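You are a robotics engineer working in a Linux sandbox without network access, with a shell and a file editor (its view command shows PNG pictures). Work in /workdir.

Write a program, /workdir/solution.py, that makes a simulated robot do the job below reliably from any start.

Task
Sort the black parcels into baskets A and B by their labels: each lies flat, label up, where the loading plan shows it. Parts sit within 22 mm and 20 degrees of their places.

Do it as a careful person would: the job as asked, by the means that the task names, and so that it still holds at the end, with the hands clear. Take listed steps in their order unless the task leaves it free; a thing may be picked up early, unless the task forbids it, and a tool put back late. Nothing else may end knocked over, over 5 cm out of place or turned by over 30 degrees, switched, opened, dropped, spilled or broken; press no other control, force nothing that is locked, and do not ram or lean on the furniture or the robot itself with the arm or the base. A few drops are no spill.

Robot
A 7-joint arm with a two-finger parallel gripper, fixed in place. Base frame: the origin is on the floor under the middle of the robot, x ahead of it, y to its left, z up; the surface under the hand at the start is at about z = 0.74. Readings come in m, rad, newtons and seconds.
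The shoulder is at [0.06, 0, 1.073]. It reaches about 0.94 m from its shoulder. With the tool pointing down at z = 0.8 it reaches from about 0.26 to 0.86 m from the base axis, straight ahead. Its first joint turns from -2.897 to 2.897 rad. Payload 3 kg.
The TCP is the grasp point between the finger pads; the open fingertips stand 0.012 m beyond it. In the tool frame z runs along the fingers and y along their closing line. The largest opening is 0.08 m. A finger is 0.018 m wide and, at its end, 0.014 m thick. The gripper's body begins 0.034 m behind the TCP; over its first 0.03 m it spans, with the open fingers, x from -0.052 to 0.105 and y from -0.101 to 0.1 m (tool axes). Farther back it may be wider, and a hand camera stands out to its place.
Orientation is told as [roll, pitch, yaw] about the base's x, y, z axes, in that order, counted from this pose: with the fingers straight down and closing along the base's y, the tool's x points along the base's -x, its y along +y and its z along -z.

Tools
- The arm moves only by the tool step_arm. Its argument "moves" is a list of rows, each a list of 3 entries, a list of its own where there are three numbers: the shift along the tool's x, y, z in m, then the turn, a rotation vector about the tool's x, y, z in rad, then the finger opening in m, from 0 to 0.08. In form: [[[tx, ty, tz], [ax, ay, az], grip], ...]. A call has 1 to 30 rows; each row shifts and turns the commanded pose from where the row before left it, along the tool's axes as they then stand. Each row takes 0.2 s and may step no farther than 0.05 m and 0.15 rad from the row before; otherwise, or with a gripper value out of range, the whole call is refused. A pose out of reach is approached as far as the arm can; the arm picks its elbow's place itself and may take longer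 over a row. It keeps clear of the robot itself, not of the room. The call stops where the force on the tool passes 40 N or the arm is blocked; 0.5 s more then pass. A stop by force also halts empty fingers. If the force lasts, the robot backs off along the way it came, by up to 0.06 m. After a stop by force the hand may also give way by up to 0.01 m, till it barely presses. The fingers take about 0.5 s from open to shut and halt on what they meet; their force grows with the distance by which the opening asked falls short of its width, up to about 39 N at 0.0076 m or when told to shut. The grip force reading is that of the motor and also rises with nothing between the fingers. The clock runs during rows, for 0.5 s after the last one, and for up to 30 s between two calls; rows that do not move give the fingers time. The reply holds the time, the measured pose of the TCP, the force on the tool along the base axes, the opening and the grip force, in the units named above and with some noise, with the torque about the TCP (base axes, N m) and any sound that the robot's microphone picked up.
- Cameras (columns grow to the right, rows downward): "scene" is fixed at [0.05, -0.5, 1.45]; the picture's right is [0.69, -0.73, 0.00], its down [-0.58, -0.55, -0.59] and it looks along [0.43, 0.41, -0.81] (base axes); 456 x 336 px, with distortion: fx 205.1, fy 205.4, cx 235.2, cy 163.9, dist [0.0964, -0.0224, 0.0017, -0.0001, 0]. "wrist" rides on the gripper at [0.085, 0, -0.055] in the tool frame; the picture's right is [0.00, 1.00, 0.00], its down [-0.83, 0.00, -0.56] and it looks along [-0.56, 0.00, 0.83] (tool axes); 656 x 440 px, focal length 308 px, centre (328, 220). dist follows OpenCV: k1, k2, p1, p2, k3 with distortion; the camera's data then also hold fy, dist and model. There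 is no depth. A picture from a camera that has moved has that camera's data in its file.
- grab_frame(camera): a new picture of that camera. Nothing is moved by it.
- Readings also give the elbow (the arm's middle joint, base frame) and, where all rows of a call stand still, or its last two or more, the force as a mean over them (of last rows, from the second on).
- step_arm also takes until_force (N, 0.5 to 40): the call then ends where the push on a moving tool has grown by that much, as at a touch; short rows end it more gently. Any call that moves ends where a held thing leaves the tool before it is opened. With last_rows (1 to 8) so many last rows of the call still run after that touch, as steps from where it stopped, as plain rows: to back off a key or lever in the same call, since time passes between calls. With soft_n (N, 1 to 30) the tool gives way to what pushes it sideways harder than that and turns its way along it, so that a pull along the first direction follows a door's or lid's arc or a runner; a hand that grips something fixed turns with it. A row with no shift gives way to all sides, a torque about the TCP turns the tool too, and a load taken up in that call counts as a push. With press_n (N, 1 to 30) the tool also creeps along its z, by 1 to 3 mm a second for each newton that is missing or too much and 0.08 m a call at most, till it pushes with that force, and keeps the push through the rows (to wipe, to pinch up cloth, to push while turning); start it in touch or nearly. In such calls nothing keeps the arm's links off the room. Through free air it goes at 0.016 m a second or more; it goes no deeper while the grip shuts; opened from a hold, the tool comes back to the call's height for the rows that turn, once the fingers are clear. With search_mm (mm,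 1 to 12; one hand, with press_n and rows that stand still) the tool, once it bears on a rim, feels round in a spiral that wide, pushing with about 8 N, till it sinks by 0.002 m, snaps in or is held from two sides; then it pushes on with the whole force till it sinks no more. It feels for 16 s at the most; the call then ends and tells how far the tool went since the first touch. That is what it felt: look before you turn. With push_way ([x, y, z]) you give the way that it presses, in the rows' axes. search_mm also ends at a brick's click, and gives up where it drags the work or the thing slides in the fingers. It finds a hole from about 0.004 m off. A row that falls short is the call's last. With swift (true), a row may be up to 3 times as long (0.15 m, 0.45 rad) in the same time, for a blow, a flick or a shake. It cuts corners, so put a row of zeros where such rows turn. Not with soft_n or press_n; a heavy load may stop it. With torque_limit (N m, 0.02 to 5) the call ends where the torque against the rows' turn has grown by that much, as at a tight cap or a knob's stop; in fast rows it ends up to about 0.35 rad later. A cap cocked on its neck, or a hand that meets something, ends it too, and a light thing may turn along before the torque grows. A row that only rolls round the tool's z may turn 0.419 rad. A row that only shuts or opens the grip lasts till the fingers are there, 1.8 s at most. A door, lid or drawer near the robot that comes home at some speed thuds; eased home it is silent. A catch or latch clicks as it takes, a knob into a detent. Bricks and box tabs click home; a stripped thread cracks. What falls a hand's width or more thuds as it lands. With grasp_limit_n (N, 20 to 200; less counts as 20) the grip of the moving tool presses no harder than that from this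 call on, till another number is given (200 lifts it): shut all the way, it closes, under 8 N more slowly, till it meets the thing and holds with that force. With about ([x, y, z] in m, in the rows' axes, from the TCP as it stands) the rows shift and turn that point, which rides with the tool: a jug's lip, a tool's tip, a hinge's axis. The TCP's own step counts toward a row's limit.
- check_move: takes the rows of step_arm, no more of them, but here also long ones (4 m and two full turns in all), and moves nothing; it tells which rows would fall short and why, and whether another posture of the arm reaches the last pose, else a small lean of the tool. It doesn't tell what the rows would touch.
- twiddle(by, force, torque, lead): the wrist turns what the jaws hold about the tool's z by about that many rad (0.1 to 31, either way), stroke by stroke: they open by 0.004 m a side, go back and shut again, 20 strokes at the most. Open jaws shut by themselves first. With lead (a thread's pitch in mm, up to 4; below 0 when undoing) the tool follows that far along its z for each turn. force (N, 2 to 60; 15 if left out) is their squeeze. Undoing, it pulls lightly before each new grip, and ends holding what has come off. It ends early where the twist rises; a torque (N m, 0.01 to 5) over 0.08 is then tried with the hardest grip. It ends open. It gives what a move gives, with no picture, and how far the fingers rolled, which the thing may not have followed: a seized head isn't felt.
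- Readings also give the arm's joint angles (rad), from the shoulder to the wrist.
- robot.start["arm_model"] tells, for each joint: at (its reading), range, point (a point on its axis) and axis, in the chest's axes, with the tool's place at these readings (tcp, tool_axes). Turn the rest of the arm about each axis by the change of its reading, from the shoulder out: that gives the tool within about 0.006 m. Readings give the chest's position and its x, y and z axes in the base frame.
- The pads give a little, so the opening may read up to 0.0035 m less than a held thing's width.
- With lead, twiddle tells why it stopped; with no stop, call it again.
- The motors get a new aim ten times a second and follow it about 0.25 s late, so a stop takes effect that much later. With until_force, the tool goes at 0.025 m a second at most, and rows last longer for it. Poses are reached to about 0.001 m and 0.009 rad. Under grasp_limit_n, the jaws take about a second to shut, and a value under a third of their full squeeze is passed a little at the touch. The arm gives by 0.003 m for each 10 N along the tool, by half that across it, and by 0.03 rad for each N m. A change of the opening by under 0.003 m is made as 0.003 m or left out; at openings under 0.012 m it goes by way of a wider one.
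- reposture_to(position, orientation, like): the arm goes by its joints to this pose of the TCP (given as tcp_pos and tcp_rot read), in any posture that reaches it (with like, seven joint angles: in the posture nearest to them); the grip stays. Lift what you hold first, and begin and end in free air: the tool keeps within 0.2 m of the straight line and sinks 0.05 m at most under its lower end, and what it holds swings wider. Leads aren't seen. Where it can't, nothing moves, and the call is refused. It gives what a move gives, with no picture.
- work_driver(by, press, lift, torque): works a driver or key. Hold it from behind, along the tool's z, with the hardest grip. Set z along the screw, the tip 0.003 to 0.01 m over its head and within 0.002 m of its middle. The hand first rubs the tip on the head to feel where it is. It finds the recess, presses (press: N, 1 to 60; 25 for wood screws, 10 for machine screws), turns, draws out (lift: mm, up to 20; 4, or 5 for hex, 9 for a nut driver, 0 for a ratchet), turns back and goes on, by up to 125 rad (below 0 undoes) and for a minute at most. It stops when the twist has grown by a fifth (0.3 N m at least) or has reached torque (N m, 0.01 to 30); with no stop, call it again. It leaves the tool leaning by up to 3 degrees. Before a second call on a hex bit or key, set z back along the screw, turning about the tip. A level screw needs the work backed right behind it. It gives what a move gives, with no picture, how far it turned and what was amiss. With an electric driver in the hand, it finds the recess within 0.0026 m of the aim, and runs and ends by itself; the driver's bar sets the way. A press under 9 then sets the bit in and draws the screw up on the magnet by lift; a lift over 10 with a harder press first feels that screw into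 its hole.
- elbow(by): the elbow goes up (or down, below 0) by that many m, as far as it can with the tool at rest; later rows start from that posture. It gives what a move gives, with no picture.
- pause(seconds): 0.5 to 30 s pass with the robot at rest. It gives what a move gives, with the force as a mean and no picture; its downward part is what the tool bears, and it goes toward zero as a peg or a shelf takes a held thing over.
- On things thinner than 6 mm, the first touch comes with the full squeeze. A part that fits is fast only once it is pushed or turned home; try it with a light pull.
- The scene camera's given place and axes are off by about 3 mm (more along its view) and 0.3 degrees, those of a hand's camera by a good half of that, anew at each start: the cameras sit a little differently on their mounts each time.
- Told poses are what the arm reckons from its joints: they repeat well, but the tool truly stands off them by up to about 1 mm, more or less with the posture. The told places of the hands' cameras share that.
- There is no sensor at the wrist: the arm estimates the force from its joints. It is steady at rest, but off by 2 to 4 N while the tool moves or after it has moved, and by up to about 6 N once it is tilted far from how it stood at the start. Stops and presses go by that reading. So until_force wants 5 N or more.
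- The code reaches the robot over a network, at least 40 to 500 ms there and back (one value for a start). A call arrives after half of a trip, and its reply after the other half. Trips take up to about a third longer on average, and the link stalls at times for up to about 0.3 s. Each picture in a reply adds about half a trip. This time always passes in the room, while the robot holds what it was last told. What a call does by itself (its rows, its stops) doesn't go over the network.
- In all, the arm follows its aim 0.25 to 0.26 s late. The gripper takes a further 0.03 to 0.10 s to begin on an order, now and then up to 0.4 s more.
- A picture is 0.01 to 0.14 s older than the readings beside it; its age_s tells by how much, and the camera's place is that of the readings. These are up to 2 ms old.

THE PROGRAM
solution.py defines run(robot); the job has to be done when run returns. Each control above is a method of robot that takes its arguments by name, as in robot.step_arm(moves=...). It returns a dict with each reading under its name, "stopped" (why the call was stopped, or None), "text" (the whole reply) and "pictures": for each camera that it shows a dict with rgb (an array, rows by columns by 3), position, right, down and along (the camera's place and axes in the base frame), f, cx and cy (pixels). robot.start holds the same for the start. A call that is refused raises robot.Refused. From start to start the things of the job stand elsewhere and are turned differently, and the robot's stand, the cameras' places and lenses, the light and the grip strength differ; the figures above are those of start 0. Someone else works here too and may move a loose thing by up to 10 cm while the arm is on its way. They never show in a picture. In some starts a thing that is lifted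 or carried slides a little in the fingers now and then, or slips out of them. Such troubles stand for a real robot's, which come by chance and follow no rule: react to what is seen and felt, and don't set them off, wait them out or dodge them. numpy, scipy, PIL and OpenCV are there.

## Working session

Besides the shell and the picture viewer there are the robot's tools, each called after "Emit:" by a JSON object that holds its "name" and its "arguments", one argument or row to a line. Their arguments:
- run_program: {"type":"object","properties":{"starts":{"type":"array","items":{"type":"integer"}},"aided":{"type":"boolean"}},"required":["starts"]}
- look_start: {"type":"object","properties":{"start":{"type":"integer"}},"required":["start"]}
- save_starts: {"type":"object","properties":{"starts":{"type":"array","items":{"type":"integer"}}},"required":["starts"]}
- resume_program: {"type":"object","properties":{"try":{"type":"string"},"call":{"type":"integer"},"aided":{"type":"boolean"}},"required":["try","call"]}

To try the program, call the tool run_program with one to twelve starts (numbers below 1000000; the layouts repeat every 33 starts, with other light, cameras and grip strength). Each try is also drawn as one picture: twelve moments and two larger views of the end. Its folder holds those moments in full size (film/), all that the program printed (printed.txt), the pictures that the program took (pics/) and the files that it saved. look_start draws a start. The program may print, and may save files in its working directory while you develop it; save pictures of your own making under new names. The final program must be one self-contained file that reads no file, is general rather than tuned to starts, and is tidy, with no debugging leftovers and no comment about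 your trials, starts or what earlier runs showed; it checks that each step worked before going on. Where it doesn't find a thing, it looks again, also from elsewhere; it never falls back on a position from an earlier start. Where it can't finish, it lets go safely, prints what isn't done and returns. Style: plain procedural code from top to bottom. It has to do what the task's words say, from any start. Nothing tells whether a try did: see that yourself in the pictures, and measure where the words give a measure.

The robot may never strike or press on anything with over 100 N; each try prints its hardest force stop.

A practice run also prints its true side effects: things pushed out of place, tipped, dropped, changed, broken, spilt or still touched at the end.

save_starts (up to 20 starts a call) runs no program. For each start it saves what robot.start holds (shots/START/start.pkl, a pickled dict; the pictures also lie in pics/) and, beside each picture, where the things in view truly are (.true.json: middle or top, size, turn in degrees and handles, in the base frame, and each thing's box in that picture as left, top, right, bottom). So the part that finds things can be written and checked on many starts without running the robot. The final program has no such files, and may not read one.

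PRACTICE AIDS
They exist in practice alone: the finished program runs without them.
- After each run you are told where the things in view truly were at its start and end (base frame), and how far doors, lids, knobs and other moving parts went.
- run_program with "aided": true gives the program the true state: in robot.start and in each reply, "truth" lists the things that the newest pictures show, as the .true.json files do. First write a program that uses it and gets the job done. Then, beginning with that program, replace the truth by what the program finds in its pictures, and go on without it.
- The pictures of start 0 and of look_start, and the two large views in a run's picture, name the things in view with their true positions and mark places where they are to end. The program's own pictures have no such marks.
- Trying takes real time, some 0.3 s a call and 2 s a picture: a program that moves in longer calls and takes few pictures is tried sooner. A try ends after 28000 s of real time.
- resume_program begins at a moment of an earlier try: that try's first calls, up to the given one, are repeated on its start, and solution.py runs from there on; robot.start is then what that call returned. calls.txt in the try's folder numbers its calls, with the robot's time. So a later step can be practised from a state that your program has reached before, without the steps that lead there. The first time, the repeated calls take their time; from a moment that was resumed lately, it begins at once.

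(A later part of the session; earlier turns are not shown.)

```bash
cd /workdir && ls && wc -l src/*.py && cat build.sh
```

```text
build.sh
built.py
collect.py
data
dev
ed.py
exp_base.py
fk.py
lg.sh
lib.py
lint.py
pic.py
pics
runs
sheet.py
shots
solution.py
src
src_bak1
src_bak2
src_bak3
start0
t_1.py
t_12.py
t_a4.py
t_arm.py
t_b.py
t_b3.py
t_b3b.py
t_basket0.py
t_c2.py
t_cal.py
t_clut.py
t_col.py
t_dark.py
t_dbg.py
t_fit.py
t_gap.py
t_green.py
t_h.py
t_insp.py
t_lab.py
t_lab2.py
t_lab3.py
t_lab4.py
t_lay.py
t_meas.py
t_p.py
t_plan.py
t_q.py
t_r.py
t_rand.py
t_reach.py
t_refit.py
t_rim.py
t_roll.py
t_s.py
t_sim.py
t_state.py
t_tag.py
t_x.py
util.py
v
   72 src/10_head.py
  184 src/20_geom.py
  112 src/30_read.py
  115 src/40_arm.py
  107 src/50_baskets.py
   75 src/55_plan.py
  288 src/60_parcels.py
  117 src/65_room.py
  159 src/68_look.py
  310 src/70_steps.py
  198 src/80_act.py
   69 src/90_main.py
 1806 total
#!/bin/bash
# build.sh dev | final
cd /workdir
if [ "$1" = final ]; then cat src/*.py | grep -v '# DEV$' | python3 -c "import sys,re;print(re.sub(r'\n{4,}','\n\n\n',sys.stdin.read()).rstrip())" > solution.py
else cat src/*.py dev/log.py > solution.py; fi
python3 -c "import ast;ast.parse(open('solution.py').read())"; python3 -m pyflakes solution.py 2>/dev/null; wc -l solution.py
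```

```bash
cd /workdir && cat src/10_head.py src/20_geom.py src/30_read.py
```

```text
"""Sorts the black parcels into baskets A and B as the loading plan shows them.

The robot finds the baskets, reads the plan and surveys the table with its hand
camera. It then loads one parcel after the other, end rows first. The hand is too
wide to reach the ends of a basket, so a parcel for an end row is set down in the
middle and pushed home. A parcel that cannot be gripped is dragged clear, and one
whose label is not up is turned over in quarter turns.

Lengths are in metres and angles in degrees.
"""
from functools import partial
from itertools import islice, product
from types import SimpleNamespace as Record

import cv2
import numpy as np
from scipy.optimize import least_squares
from scipy.spatial import KDTree
from scipy.spatial.distance import cdist
from scipy.spatial.transform import Rotation

TABLE = 0.74
UP = np.array([0.0, 0.0, 1.0])

# The two baskets stand side by side. In their frame u runs across both of them to
# the right, v away from the robot and the origin lies on the table between them.
BASKET_PITCH = 0.245
BASKET_FLOOR = TABLE + 0.003
BASKET_TOP = TABLE + 0.089
RIM_EDGE = TABLE + 0.078
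RIM_HALF = np.array([0.119, 0.153])
MOUTH_HALF = np.array([0.109, 0.136])
FLOOR_HALF = np.array([0.097, 0.126])
BASKET_CORNER = 0.03
HAND_PLAY = np.array([0.047, 0.027])
END_ROW = 0.05
FRONT_EDGE = -0.19

FREE_HEIGHT = TABLE + 0.34
ARM_LENGTH = 0.713
WRIST_HUB = np.array([0.0, 0.0, -0.207])
WRIST_OFFSET = 0.088
WRIST_RADIUS = 0.067
CAMERA_ON_TOOL = np.array([0.085, 0.0, -0.055])
SIGHT_LINE = np.array([-0.42, 0.0, 0.908])
TOOL_DOWN = np.diag([-1.0, 1.0, -1.0])
FINGER_TIP = 0.012
FINGER_THICK = 0.0145
FINGER_TAPER = 0.12
FINGER_HALF = 0.009
FINGER_PARTS = [(-0.007, FINGER_TIP, 0.016), (-0.02, -0.007, 0.019), (-0.034, -0.02, 0.027)]
RELEASE_PLAY = 0.006
STAND_OFF = 0.045
WIDEST = 0.08
EMPTY_GRIP = 0.012
GRIP_FORCE = 22

NEIGHBOURHOOD = 0.24
STEPS_PER_PARCEL = 8
USUAL_HEIGHT = 0.027
FACE_AREA = 0.003
CLUTTER_TOP = TABLE + 0.08
ALL_CODES = [letter + digit for letter in "AB" for digit in "123456789"]


class Mishap(Exception):
    """A step did not go as planned."""


class Replan(Exception):
    """A closer look has shown that a step has to be planned anew."""


# ---------------------------------------------------------------- geometry

def wrap(angle, period=360):
    return (angle + period / 2) % period - period / 2


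def heading(vector):
    return np.degrees(np.arctan2(vector[1], vector[0]))


def direction(yaw):
    return np.array([np.cos(np.radians(yaw)), np.sin(np.radians(yaw)), 0.0])


def turned(yaw):
    return np.column_stack([direction(yaw), direction(yaw + 90), UP])


def unit(vector):
    return vector / np.maximum(np.linalg.norm(vector, axis=-1, keepdims=True), 1e-12)


def at_height(points, z):
    points = np.asarray(points)[..., :2]
    return np.concatenate([points, np.full_like(points[..., :1], z, float)], -1)


def level_distance(first, second):
    return np.linalg.norm((first - second)[..., :2], axis=-1)


def grid(*axes):
    return np.stack(np.meshgrid(*axes, indexing="ij"), -1).reshape(-1, len(axes))


def box_corners(low, high):
    return grid(*zip(low, high))


def box_surface(half, step):
    axes = [np.linspace(-h, h, int(2 * h / step) + 2) for h in half]
    points = grid(*axes)
    return points[(np.abs(points) > np.asarray(half) - 1e-9).any(1)]


def rounded_outline(half, radius, step):
    """Points along a rectangle with rounded corners, and their outward normals."""
    core = np.asarray(half) - radius
    points, normals = [], []
    for axis, sign in product((0, 1), (-1, 1)):
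        for along in np.arange(-core[1 - axis], core[1 - axis], step):
            points.append(np.roll([sign * core[axis], along], axis))
            normals.append(np.roll([sign, 0.0], axis))
    for angle in np.arange(1, 360, np.degrees(step / radius)):
        normals.append(direction(angle)[:2])
        points.append(np.sign(normals[-1]) * core)
    return np.array(points) + radius * np.array(normals), np.array(normals)


def changed(record, **fields):
    return Record(**{**vars(record), **fields})


# ---------------------------------------------------------------- pictures

def make_view(picture):
    """A picture with its camera. Blocked marks what the hand covers, hidden where no parcel can show."""
    rgb = np.asarray(picture["rgb"], np.float32)
    smooth = cv2.GaussianBlur(rgb, (0, 0), 0.8)
    bright = smooth.max(-1) + 8
    hue = (smooth[..., 1] - np.maximum(smooth[..., 0], smooth[..., 2])) / bright
    hue -= np.median(np.append(hue[hue < 0.08], 0))
    return Record(
        position=np.array(picture["position"], float),
        axes=np.array([picture[key] for key in ("right", "down", "along")], float),
        focus=np.array([picture["f"], picture.get("fy", picture["f"])]),
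        centre=np.array([picture["cx"], picture["cy"]]) - 0.5,
        distortion=picture.get("dist"),
        grey=rgb[..., :2].mean(-1), bright=bright, hue=hue, green=hue * bright,
        blocked=np.zeros(hue.shape, np.uint8), hidden=np.zeros(hue.shape, np.uint8))


def project(view, points):
    """Pixels of base frame points; those beside or behind the camera fall far outside."""
    local = (np.asarray(points) - view.position) @ view.axes.T
    flat = local[..., :2] / np.maximum(local[..., 2:], 1e-3)
    if view.distortion is not None:
        square = np.minimum((flat ** 2).sum(-1, keepdims=True), 4.0)
        flat = flat * (1 + view.distortion[0] * square + view.distortion[1] * square ** 2)
    return np.clip(view.centre + view.focus * flat, -2e4, 2e4)


def corrected(view, fix):
    """The view as taken by a camera that is shifted and turned a little on its mount."""
    axes = Rotation.from_rotvec(fix[3:]).as_matrix() @ view.axes
    return changed(view, position=view.position + fix[:3] @ view.axes, axes=axes)


def silhouette(view, points):
    """The part of the picture that the convex hull of the points fills."""
    mask = np.zeros(view.grey.shape, np.uint8)
    points = points[(points - view.position) @ view.axes[2] > 0.01]
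    if len(points) > 2:
        cv2.fillConvexPoly(mask, cv2.convexHull(np.int32(np.rint(project(view, points)))), 1)
    return mask


def outlines_of(mask, speck):
    """Outlines of a mask's parts without specks and threads, the largest first."""
    mask = cv2.morphologyEx(np.uint8(mask), cv2.MORPH_OPEN, np.ones((speck, speck)))
    outlines = cv2.findContours(mask, cv2.RETR_EXTERNAL, cv2.CHAIN_APPROX_NONE)[0]
    return sorted((outline[:, 0] for outline in outlines), key=cv2.contourArea, reverse=True)


def rays(view, pixels):
    return (np.asarray(pixels) - view.centre) / view.focus @ view.axes[:2] + view.axes[2]


def on_level(view, pixels, z):
    sight = rays(view, pixels)
    return view.position + sight * (z - view.position[2]) / np.minimum(sight[..., 2:], -1e-3)


def sample(image, pixels, outside=0.0):
    flat = np.asarray(pixels, np.float32).reshape(-1, 2)
    padded = np.pad(flat, ((0, -len(flat) % 512 + 512), (0, 0))).reshape(-1, 512, 2)
    values = cv2.remap(image, padded, None, cv2.INTER_LINEAR, borderValue=outside)
    return values.ravel()[:len(flat)].reshape(np.shape(pixels)[:-1])


def triangulate(views, pixels):
    """The points that the views show at these pixels, and by how much the worst line of sight misses."""
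    sight = np.array([unit(rays(view, seen)) for view, seen in zip(views, pixels)])
    across = np.eye(3) - sight[..., :, None] * sight[..., None, :]
    eyes = np.array([view.position for view in views])
    pull = np.einsum("vpij,vj->pi", across, eyes)
    points = np.linalg.solve(across.sum(0) + 1e-9 * np.eye(3), pull[..., None])[..., 0]
    return points, np.linalg.norm(np.cross(points - eyes[:, None], sight), axis=-1).max()


def falling_edges(image, pixels, normals, reach):
    """Where the image falls most steeply along each normal, and the levels on both sides."""
    steps = np.arange(-reach - 2, reach + 2.01, 0.5)
    profile = sample(image, pixels[:, None] + steps[:, None] * normals[:, None])
    fall = np.maximum(profile[:, 2:-6] + profile[:, 3:-5] - profile[:, 5:-3] - profile[:, 6:-2], 1e-3)
    steps = steps[4:-4]
    peak = np.argmax(fall * (1 - 0.4 * (steps / reach) ** 2), axis=1)
    weight = fall ** 2 * (np.abs(steps - steps[peak, None]) < 1.3)
    rows = np.arange(len(peak))
    return (weight @ steps) / weight.sum(1), profile[rows, peak], profile[rows, peak + 8]


def fit_quad(image, outline):
    """The four sharp corners of a bright four-sided patch, clockwise in the picture."""
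    hull = cv2.convexHull(outline).astype(np.float32)
    if len(hull) < 4:
        return None
    quad = cv2.approxPolyN(hull, 4).reshape(-1, 2).astype(float)
    if len(quad) != 4 or cv2.contourArea(outline) < 0.7 * cv2.contourArea(np.float32(quad)):
        return None
    if cv2.contourArea(np.float32(quad), True) < 0:
        quad = quad[::-1]
    for reach in (3.0, 1.5):
        lines = []
        for start, end in zip(quad, np.roll(quad, -1, 0)):
            if np.linalg.norm(end - start) < 6:
                return None
            normals = np.tile(unit(end - start)[::-1] * [1, -1], (16, 1))
            points = np.linspace(start, end, 22)[3:-3]
            points += falling_edges(image, points, normals, reach)[0][:, None] * normals
            dx, dy, x, y = cv2.fitLine(np.float32(points), cv2.DIST_L1, 0, 0.01, 0.01).ravel()
            lines.append([dy, -dx, dx * y - dy * x])
        meet = np.cross(np.roll(lines, 1, 0), lines)
        if np.abs(meet[:, 2]).min() < 0.2:
            return None
        quad = (meet[:, :2] / meet[:, 2:]).astype(float)
    return quad


def straightened(image, quad, width, height):
    frame = np.float32([[0, 0], [width, 0], [width, height], [0, height]]) - 0.5
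    return cv2.warpPerspective(image, cv2.getPerspectiveTransform(np.float32(quad), frame), (width, height))


# ---------------------------------------------------------------- reading

def glyph_shape(ink):
    """Stroke directions of one character over a coarse grid, whatever its place, size and slant."""
    m = cv2.moments(ink)
    if m["m00"] < 1 or m["mu02"] < 1:
        return np.zeros(4 * 6 * 5, np.float32)
    slant = np.clip(m["mu11"] / m["mu02"], -0.3, 0.1)
    tall = np.sqrt(m["mu02"] / m["m00"])
    wide = np.sqrt(max(m["mu20"] - 2 * slant * m["mu11"] + slant ** 2 * m["mu02"], 0) / m["m00"])
    sx, sy = max(wide, 0.4 * tall) / 6.5, tall / 8.5
    warp = np.array([[sx, slant * sy, 0], [0, sy, 0]])
    warp[:, 2] = np.array([m["m10"], m["m01"]]) / m["m00"] - warp[:, :2] @ [14.5, 17.5]
    image = cv2.warpAffine(ink, warp, (30, 36), flags=cv2.INTER_LINEAR | cv2.WARP_INVERSE_MAP)
    dy, dx = np.gradient(cv2.GaussianBlur(image, (0, 0), 1.0))
    strength, angle = np.hypot(dx, dy), np.arctan2(dy, dx)
    planes = np.dstack([strength * np.maximum(np.cos(2 * angle - k * np.pi / 2), 0) for k in range(4)])
    cells = cv2.resize(cv2.GaussianBlur(np.float32(planes), (0, 0), 1.8), (5, 6), interpolation=cv2.INTER_AREA)
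    shape = cells.ravel() ** 0.7
    return unit(shape - shape.mean())


def draw_alphabet():
    """Shapes of the letters and digits in several fonts, weights and slants."""
    alphabet = {}
    fonts = (cv2.FONT_HERSHEY_SIMPLEX, cv2.FONT_HERSHEY_COMPLEX, cv2.FONT_HERSHEY_SCRIPT_SIMPLEX)
    for char, font, weight, slant in product("AB123456789", fonts, (3, 6), (0, 0.15, 0.3)):
        if char.isdigit() or font == cv2.FONT_HERSHEY_SIMPLEX:
            ink = cv2.putText(np.zeros((80, 90), np.uint8), char, (15, 62), font, 2, 255, weight, cv2.LINE_AA)
            ink = cv2.warpAffine(np.float32(ink) / 255, np.float32([[1, -slant, 40 * slant], [0, 1, 0]]), (90, 80))
            alphabet.setdefault(char, []).append(glyph_shape(ink))
    return {char: np.array(shapes) for char, shapes in alphabet.items()}


ALPHABET = draw_alphabet()


def likeness(ink):
    shape = glyph_shape(ink)
    return {char: float((shapes @ shape).max()) for char, shapes in ALPHABET.items()}


def ink_of(paper):
    """How dark the strokes on a straightened piece of paper are, from 0 to 1."""
    paper = np.float32(paper / np.maximum(np.percentile(paper, 75, axis=1, keepdims=True), 1))
    blank = cv2.morphologyEx(cv2.GaussianBlur(paper, (0, 0), 1.0), cv2.MORPH_CLOSE, np.ones((15, 15)))
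    ink = (1 - paper / np.maximum(blank, 0.01))[4:-4, 5:-5]
    return np.float32(np.clip(ink / max(np.percentile(ink, 97), 0.12) - 0.25, 0, 0.75) / 0.75)


def score_codes(image, quad, codes):
    """How well each code of a letter and a digit fits the label whose top left corner is quad[0]."""
    ink = ink_of(straightened(image, quad, 100, 56))
    rows, columns = np.indices(ink.shape)
    cuts = [columns + slant * (rows - 24) - x for slant in (0, 0.1, 0.2) for x in range(38, 58, 2)]
    cut = min(cuts, key=lambda c: (ink * np.exp(-c ** 2 / 12)).sum() + 0.02 * abs(c[24, 47]))
    letter, digit = likeness(ink * (cut < 0)), likeness(ink * (cut >= 0))
    return np.array([(letter[code[0]] + digit[code[1]]) / 2 for code in codes])


def edge_of(quad):
    """Points along a quad's sides and their outward normals."""
    sides = np.roll(quad, -1, 0) - quad
    points = (quad + np.linspace(0.06, 0.94, 12)[:, None, None] * sides).reshape(-1, 2)
    return points, np.tile(unit(sides)[:, ::-1] * [1, -1], (12, 1))


def edge_quality(view, quad):
    """How much of a quad's edge is a sharp step from plain paper to something darker, mostly black."""
    points, normals = edge_of(quad)
    shift, paper, frame = falling_edges(view.grey, points, normals, 2.0)
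    dark, green = frame < 0.55 * paper, sample(view.hue, points + 2.5 * normals) > 0.2
    if dark.mean() < 0.5 or (dark & ~green).mean() < 0.25:
        return 0.0
    plain = np.clip(1.3 - 4 * np.abs(sample(view.grey, points - 3.5 * normals) / np.median(paper) - 1), 0, 1)
    return np.mean(np.clip(1.2 - np.abs(shift) / 2, 0, 1) * (frame < 0.9 * paper) * (0.3 + 0.7 * plain))


def white_quads(view):
    """The four-sided white patches with dark surroundings, the largest and sharpest first."""
    found = []
    white = np.where(view.hue < 0.1, cv2.GaussianBlur(view.grey, (0, 0), 0.6), 0)
    for level, thread in product(np.percentile(white, 99.5) * np.arange(0.25, 0.95, 0.07), (1, 3)):
        mask = cv2.morphologyEx(np.uint8(white > level), cv2.MORPH_OPEN, np.ones((thread, thread)))
        outlines, tree = cv2.findContours(mask, cv2.RETR_CCOMP, cv2.CHAIN_APPROX_SIMPLE)
        for outline, links in zip(outlines, tree[0] if outlines else ()):
            area = cv2.contourArea(outline)
            quad = fit_quad(view.grey, outline) if links[3] < 0 and 300 < area < 45000 else None
            quality = 0 if quad is None or sample(view.hidden, quad, 1).all() else edge_quality(view, quad)
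            if quality > 0.7:
                found.append((quality + 0.4 * np.log(area), quad))
    return [quad for _, quad in sorted(found, key=lambda entry: -entry[0])]


def find_labels(view, codes):
    """The labels that a view shows whole and legibly: for each code its corners from the top left on, clockwise."""
    labels, taken = {}, []
    for quad in white_quads(view):
        if any(cv2.pointPolygonTest(np.float32(other), quad.mean(0), False) > 0 for other in taken):
            continue
        scores = np.array([score_codes(view.grey, np.roll(quad, -k, 0), codes) for k in range(4)])
        turn, index = np.unravel_index(scores.argmax(), scores.shape)
        second, best = np.sort(scores.ravel())[-2:]
        points, normals = edge_of(quad)
        whole = not sample(view.hidden, points + 2 * normals, 1).any()
        if best > 0.66:
            taken.append(quad)
        if whole and best > max(0.73, second + 0.03, labels.get(codes[index], (0,))[0]):
            labels[codes[index]] = best, np.roll(quad, -turn, 0)
    return {code: quad for code, (_, quad) in labels.items()}
```

```bash
cd /workdir && cat src/40_arm.py src/50_baskets.py src/55_plan.py
```

```text
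# ---------------------------------------------------------------- moving the arm
# A pose is [x, y, z, yaw, tilt]. At tilt 0 the fingers point down and close across
# direction(yaw), with the camera behind them. A positive tilt raises the camera.

def tool_axes(pose):
    sine, cosine = np.sin(np.radians(pose[4])), np.cos(np.radians(pose[4]))
    return turned(pose[3]) @ np.array([[cosine, 0, sine], [0, 1, 0], [-sine, 0, cosine]]) @ TOOL_DOWN


def make_pose(point, yaw, tilt=0.0):
    """A pose whose yaw is counted the way round that the last joint can follow."""
    middle = heading(point) + 45
    return np.array([*point, middle + wrap(yaw - middle), tilt])


def shifted(pose, shift):
    return pose + np.r_[shift, 0, 0]


def raised(pose, z):
    return shifted(pose, (z - pose[2]) * UP)


def backed_off(pose, distance):
    return shifted(pose, -distance * tool_axes(pose)[:, 2])


def between(start, goal, step, turn):
    """Evenly spaced poses after start, up to and including goal."""
    count = max(np.linalg.norm(goal[:3] - start[:3]) / step, np.linalg.norm(goal[3:] - start[3:]) / turn)
    return np.linspace(start, goal, max(int(np.ceil(count)), 1) + 1)[1:]


def wrist_to_shoulder(job, pose):
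    """The way to the shoulder in the tool's axes, from the wrist joint when that is as near to it as it can be."""
    inward = (job.shoulder - pose[:3]) @ tool_axes(pose) - WRIST_HUB
    return inward - WRIST_OFFSET * direction(heading(inward))


def in_reach(job, pose, spare=0.0):
    """A quick test of the arm's length and of the last joint's range."""
    inward, rough = wrist_to_shoulder(job, pose), pose[3] - heading(pose)
    roll = rough + wrap(heading(inward) - rough)
    return 0.27 + spare < np.linalg.norm(inward) < ARM_LENGTH - spare and abs(roll - 45) < 172 - 700 * spare


def note_reading(job, reading):
    job.reading = reading
    job.axes = Rotation.from_euler("xyz", reading["tcp_rot"]).as_matrix() @ TOOL_DOWN
    yaw = heading(job.axes[:, 1]) - 90
    tilt = np.degrees(np.arctan2(job.axes[2, 0], -job.axes[2, 2]))
    job.pose = make_pose(reading["tcp_pos"], yaw, tilt)


def rows_through(job, poses, largest_turn=0.14):
    rows, point, axes = [], job.pose[:3], job.axes
    for pose in poses:
        turn = Rotation.from_matrix(axes.T @ tool_axes(pose)).as_rotvec()
        parts = int(np.linalg.norm(turn) / largest_turn) + 1
        for _ in range(parts):
            rows.append([(axes.T @ (pose[:3] - point) / parts).tolist(), (turn / parts).tolist(), job.opening])
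            axes = axes @ Rotation.from_rotvec(turn / parts).as_matrix()
        point = pose[:3]
    return rows


def arm_can_follow(job, path):
    """Asks the robot whether it would get through these poses from where it stands."""
    poses = [pose for start, goal in zip([job.pose, *path], path) for pose in between(start, goal, 1.0, 50)]
    try:
        reply = job.robot.check_move(moves=rows_through(job, poses, 1.0))
    except job.robot.Refused:
        return False
    return "row " not in str(reply.get("would fall short", ""))


def move(job, path, step=0.04, **limits):
    """Goes through the poses in straight lines, resting at each. Tells whether it arrived."""
    poses = []
    for start, goal in zip([job.pose, *path], path):
        poses += [*between(start, goal, step, 7), goal]
    rows = rows_through(job, poses)
    for first in range(0, len(rows), 30):
        note_reading(job, job.robot.step_arm(moves=rows[first:first + 30], **limits))
        if job.reading["stopped"]:
            return False
    return np.linalg.norm(job.pose[:3] - path[-1][:3]) < 0.005


def feel_towards(job, pose):
    """Goes slowly towards the pose until something is touched. Tells how far was left to go."""
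    if move(job, [shifted(pose, 0.012 * unit(job.pose[:3] - pose[:3]))], step=0.005, until_force=6):
        move(job, [pose], step=0.003, until_force=6)
    return np.linalg.norm(job.pose[:3] - pose[:3])


def unwind(job):
    """Takes a twist out of the arm's shoulder, high above everything, before it runs into a joint's limit."""
    if abs(job.reading["joint angles"][2]) > 1.2:
        move(job, [raised(job.pose, max(job.pose[2], FREE_HEIGHT))])
        joints = job.reading["joint angles"]
        like = [np.radians(heading(job.pose)), 0.0, 0.0, joints[3], 0.0, 1.0, np.radians(heading(job.pose) - job.pose[3])]
        print('unwind',np.round(joints,2),end=' ')  # DEV
        if job.pose[2] > FREE_HEIGHT - 0.05:
            note_reading(job, job.robot.reposture_to(position=job.reading["tcp_pos"],
                                                     orientation=job.reading["tcp_rot"], like=like))
        print(np.round(job.reading["joint angles"],2))  # DEV


def set_fingers(job, opening):
    job.opening = float(np.clip(opening, 0, WIDEST))
    still = [[0, 0, 0], [0, 0, 0], job.opening]
    note_reading(job, job.robot.step_arm(moves=[still], grasp_limit_n=GRIP_FORCE))


# ---------------------------------------------------------------- the baskets

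def from_basket(job, points):
    """Base frame points for points given as u, v and height."""
    return np.asarray(points) @ turned(job.basket[2]).T + at_height(job.basket, 0)


def to_basket(job, points):
    return (np.asarray(points) - at_height(job.basket, 0)) @ turned(job.basket[2])


def basket_ring(job, side, half, z, step=0.006):
    outline = rounded_outline(half, BASKET_CORNER, step)[0] + [side * BASKET_PITCH / 2, 0]
    return from_basket(job, at_height(outline, z))


def in_basket(job, point):
    return bool((np.abs(to_basket(job, point)[:2]) < RIM_HALF + [BASKET_PITCH / 2, 0]).all())


def side_of(job, point):
    return 1 if to_basket(job, point)[0] > 0 else -1


def ground_at(job, point):
    return BASKET_FLOOR if in_basket(job, point) else TABLE


def basket_green(view):
    return np.uint8(view.hue > 0.26)


def draw_rim():
    """Points and outward normals of the rims' outer edge, less the handles and where the baskets meet."""
    points, normals = rounded_outline(RIM_HALF, BASKET_CORNER, 0.005)
    keep = (normals[:, 0] > -0.5) & (np.abs(points[:, 0]) > 0.058)
    points, normals = points[keep] + [BASKET_PITCH / 2, 0], normals[keep]
    return at_height(np.vstack([points, -points]), RIM_EDGE), at_height(np.vstack([normals, -normals]), 0)


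RIM, RIM_NORMALS = draw_rim()


def rim_pixels(view, basket, points):
    return project(view, points @ turned(basket[2]).T + at_height(basket, 0))


def rim_edges(view, basket, reach):
    """The rim points found near where they should show, with their pixels and normals, and how many should."""
    pixels = rim_pixels(view, basket, RIM)
    normals = unit(rim_pixels(view, basket, RIM + 0.001 * np.cross(UP, RIM_NORMALS)) - pixels)[:, ::-1] * [-1, 1]
    camera = (view.position - at_height(basket, 0)) @ turned(basket[2])
    shown = ((RIM - camera) * RIM_NORMALS).sum(1) > 0
    for offset in (-6, 0, 6):
        shown &= sample(view.blocked, pixels + offset * normals, 1) == 0
    shift, inside, outside = falling_edges(view.green, pixels, normals, reach)
    found = shown & (inside > 0.22 * sample(view.bright, pixels - 3 * normals)) & (outside < 0.6 * inside)
    return RIM[found], (pixels + shift[:, None] * normals)[found], normals[found], shown.sum()


def fit_rim(views, basket, reaches, calibrate=False):
    """Fits the baskets' x, y and yaw to the views. Also gives the camera's fix and the share of rim that agrees."""
    def fix_of(guess):
        return guess[3:] if calibrate else np.zeros(6)

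    def misses(guess):
        return [((rim_pixels(corrected(view, fix_of(guess)), guess, points) - pixels) * normals).sum(1)
                for view, (points, pixels, normals, _) in zip(views, edges)]

    start = np.r_[basket, np.zeros(6 * calibrate)]
    spread = np.array([0.02, 0.02, 5, *[0.0015] * 3, *[0.003] * 3])[:len(start)]
    guess = start
    for reach in reaches:
        edges = [rim_edges(corrected(view, fix_of(guess)), guess, reach) for view in views]
        guess = least_squares(lambda x: np.concatenate([*misses(x), 2 * (x - start) / spread]), guess,
                              x_scale=spread, loss="soft_l1", f_scale=reach / 3).x
    agreeing = np.sum(np.abs(np.concatenate(misses(guess))) < 2.0)
    return guess[:3], fix_of(guess), agreeing / max(sum(shown for *_, shown in edges), 20)


def outline_baskets(view):
    """The baskets' rough x, y and yaw from the green in a view, and whether all of them was seen."""
    green = cv2.morphologyEx(basket_green(view), cv2.MORPH_CLOSE, np.ones((3, 3)))
    outlines = [outline for outline in outlines_of(green, 5) if cv2.contourArea(outline) > 3000]
    if not outlines:
        return None, False
    points = on_level(view, np.vstack(outlines), RIM_EDGE)
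    middle, size, yaw = cv2.minAreaRect(np.float32(points[:, :2]))
    right = heading(middle) - 90
    basket = np.r_[middle, right + wrap(yaw + 90 * (size[1] > size[0]) - right, 180)]
    return basket, bool(np.abs(np.sort(size) / 2 - [RIM_HALF[1], RIM_HALF[0] + BASKET_PITCH / 2]).max() < 0.015)


def tag_score(job, view, side):
    """How much more the tag on a basket's far wall looks like an A than like a B."""
    corners = [[-0.08, MOUTH_HALF[1], BASKET_TOP], [0.08, MOUTH_HALF[1], BASKET_TOP],
               [0.08, FLOOR_HALF[1], BASKET_FLOOR], [-0.08, FLOOR_HALF[1], BASKET_FLOOR]]
    quad = project(view, from_basket(job, np.array(corners) + [side * BASKET_PITCH / 2, 0, 0]))
    tags = outlines_of(straightened(np.uint8(view.hue > 0.08) | view.blocked, quad, 200, 108) == 0, 15)
    if not tags:
        return 0.0
    x, y, width, height = cv2.boundingRect(tags[0])
    paper = straightened(view.grey, quad, 200, 108)[y:y + height, x:x + width]
    scores = likeness(ink_of(paper[:-height // 10, width // 6:-width // 6]))
    return scores["A"] - scores["B"]


# ---------------------------------------------------------------- the plan

def label_axes(corners):
    """A label's reading direction, its upward direction and its normal as columns, and its size."""
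    along = (corners[1] + corners[2] - corners[0] - corners[3]) / 2
    across = (corners[0] + corners[1] - corners[2] - corners[3]) / 2
    normal = unit(np.cross(along, across))
    axes = np.column_stack([unit(along), np.cross(normal, unit(along)), normal])
    return axes, np.linalg.norm([along, across], axis=1)


def pale_green(view):
    return np.uint8((view.hue > 0.07) & (view.hue < 0.21) & (view.bright > 0.6 * np.median(view.bright)))


def locate_board(views):
    """A point of the plan amid its cells and the axes of its board, from two views, or None."""
    labels = []
    for view in views:
        view.hidden = np.ones_like(view.hidden)
        for outline in outlines_of(pale_green(view), 3)[:2]:
            cv2.fillConvexPoly(view.hidden, cv2.convexHull(outline), 0)
        view.hidden |= view.blocked
        labels.append(find_labels(view, ALL_CODES))
    cells = [triangulate(views, [labels[0][code], labels[1][code]]) for code in labels[0] if code in labels[1]]
    points = np.array([corners for corners, miss in cells if miss < 0.003]).reshape(-1, 3)
    if len(points) < 16:
        return None
    normal = np.linalg.svd(points - points.mean(0))[2][2]
    normal *= np.sign(normal[2])
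    right = unit(np.cross(UP, normal))
    return points.mean(0), np.column_stack([right, np.cross(normal, right), normal])


def read_cell(grey, outline):
    """The code in one cell of the straightened plan, or None."""
    inner = cv2.erode(cv2.fillConvexPoly(np.zeros(grey.shape, np.uint8), outline, 1), np.ones((5, 5))) > 0
    papers = outlines_of(inner & (grey > 0.7 * np.percentile(grey[inner], 90)), 1)
    x, y, width, height = cv2.boundingRect(papers[0])
    scores = score_codes(grey, np.array([[0, 0], [1, 0], [1, 1], [0, 1]]) * [width, height] + [x, y], ALL_CODES)
    second, best = np.sort(scores)[-2:]
    return ALL_CODES[scores.argmax()] if best > max(0.75, second + 0.02) else None


def read_board(view, origin, axes):
    """The places that the plan shows, by code, and the board's corners. None unless the view shows it whole."""
    dot, canvas = 0.0007, np.array([1000, 700])
    frame = np.array([[-1, 1], [1, 1], [1, -1], [-1, -1]]) * canvas * dot / 2
    quad = project(view, origin + frame @ axes[:, :2].T)
    grey, green, pale, shown = (straightened(image, quad, *canvas)
                                for image in (view.grey, view.green, pale_green(view), 1 - view.blocked))
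    panels = sorted((np.array(cv2.boundingRect(outline)) for outline in outlines_of(pale, 5)[:2]), key=lambda r: r[0])
    if len(panels) < 2 or np.abs(panels[0][1:] - panels[1][1:]).max() * dot > 0.005:
        return None
    scale = BASKET_PITCH / (panels[1][0] - panels[0][0])
    places = {}
    for side, (x, y, width, height) in zip((-1, 1), panels):
        panel = np.s_[y:y + height, x:x + width]
        if shown[panel].mean() < 0.97 or abs(height / width / (FLOOR_HALF[1] / FLOOR_HALF[0]) - 1) > 0.1:
            return None
        for outline in outlines_of(green[panel] < 0.5 * np.median(green[panel]), 15):
            middle, size, _ = cv2.minAreaRect(outline)
            spot = (np.array(middle) + 0.5 - [width / 2, height / 2]) * [scale, -scale]
            if min(size) * scale > 0.025 and (np.abs(spot) < FLOOR_HALF - 0.01).all():
                size = np.sort(size)[::-1] * np.sqrt(cv2.contourArea(outline) / np.prod(size)) * scale
                places[read_cell(grey[panel], outline) or len(places)] = Record(
                    side=side, spot=spot, size=np.r_[size + 0.002, USUAL_HEIGHT], label=None, sightings=[],
                    measures=np.zeros((0, 4)))
    if not places or not set(places) <= set(ALL_CODES):
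        return None
    left, top = (panels[0][:2] - canvas / 2) * [dot, -dot] + [-0.02, 0.06]
    right = (panels[1][0] + panels[1][2] - canvas[0] / 2) * dot + 0.02
    return places, origin + box_corners([left, (TABLE - origin[2]) / axes[2, 1]], [right, top]) @ axes[:, :2].T
```

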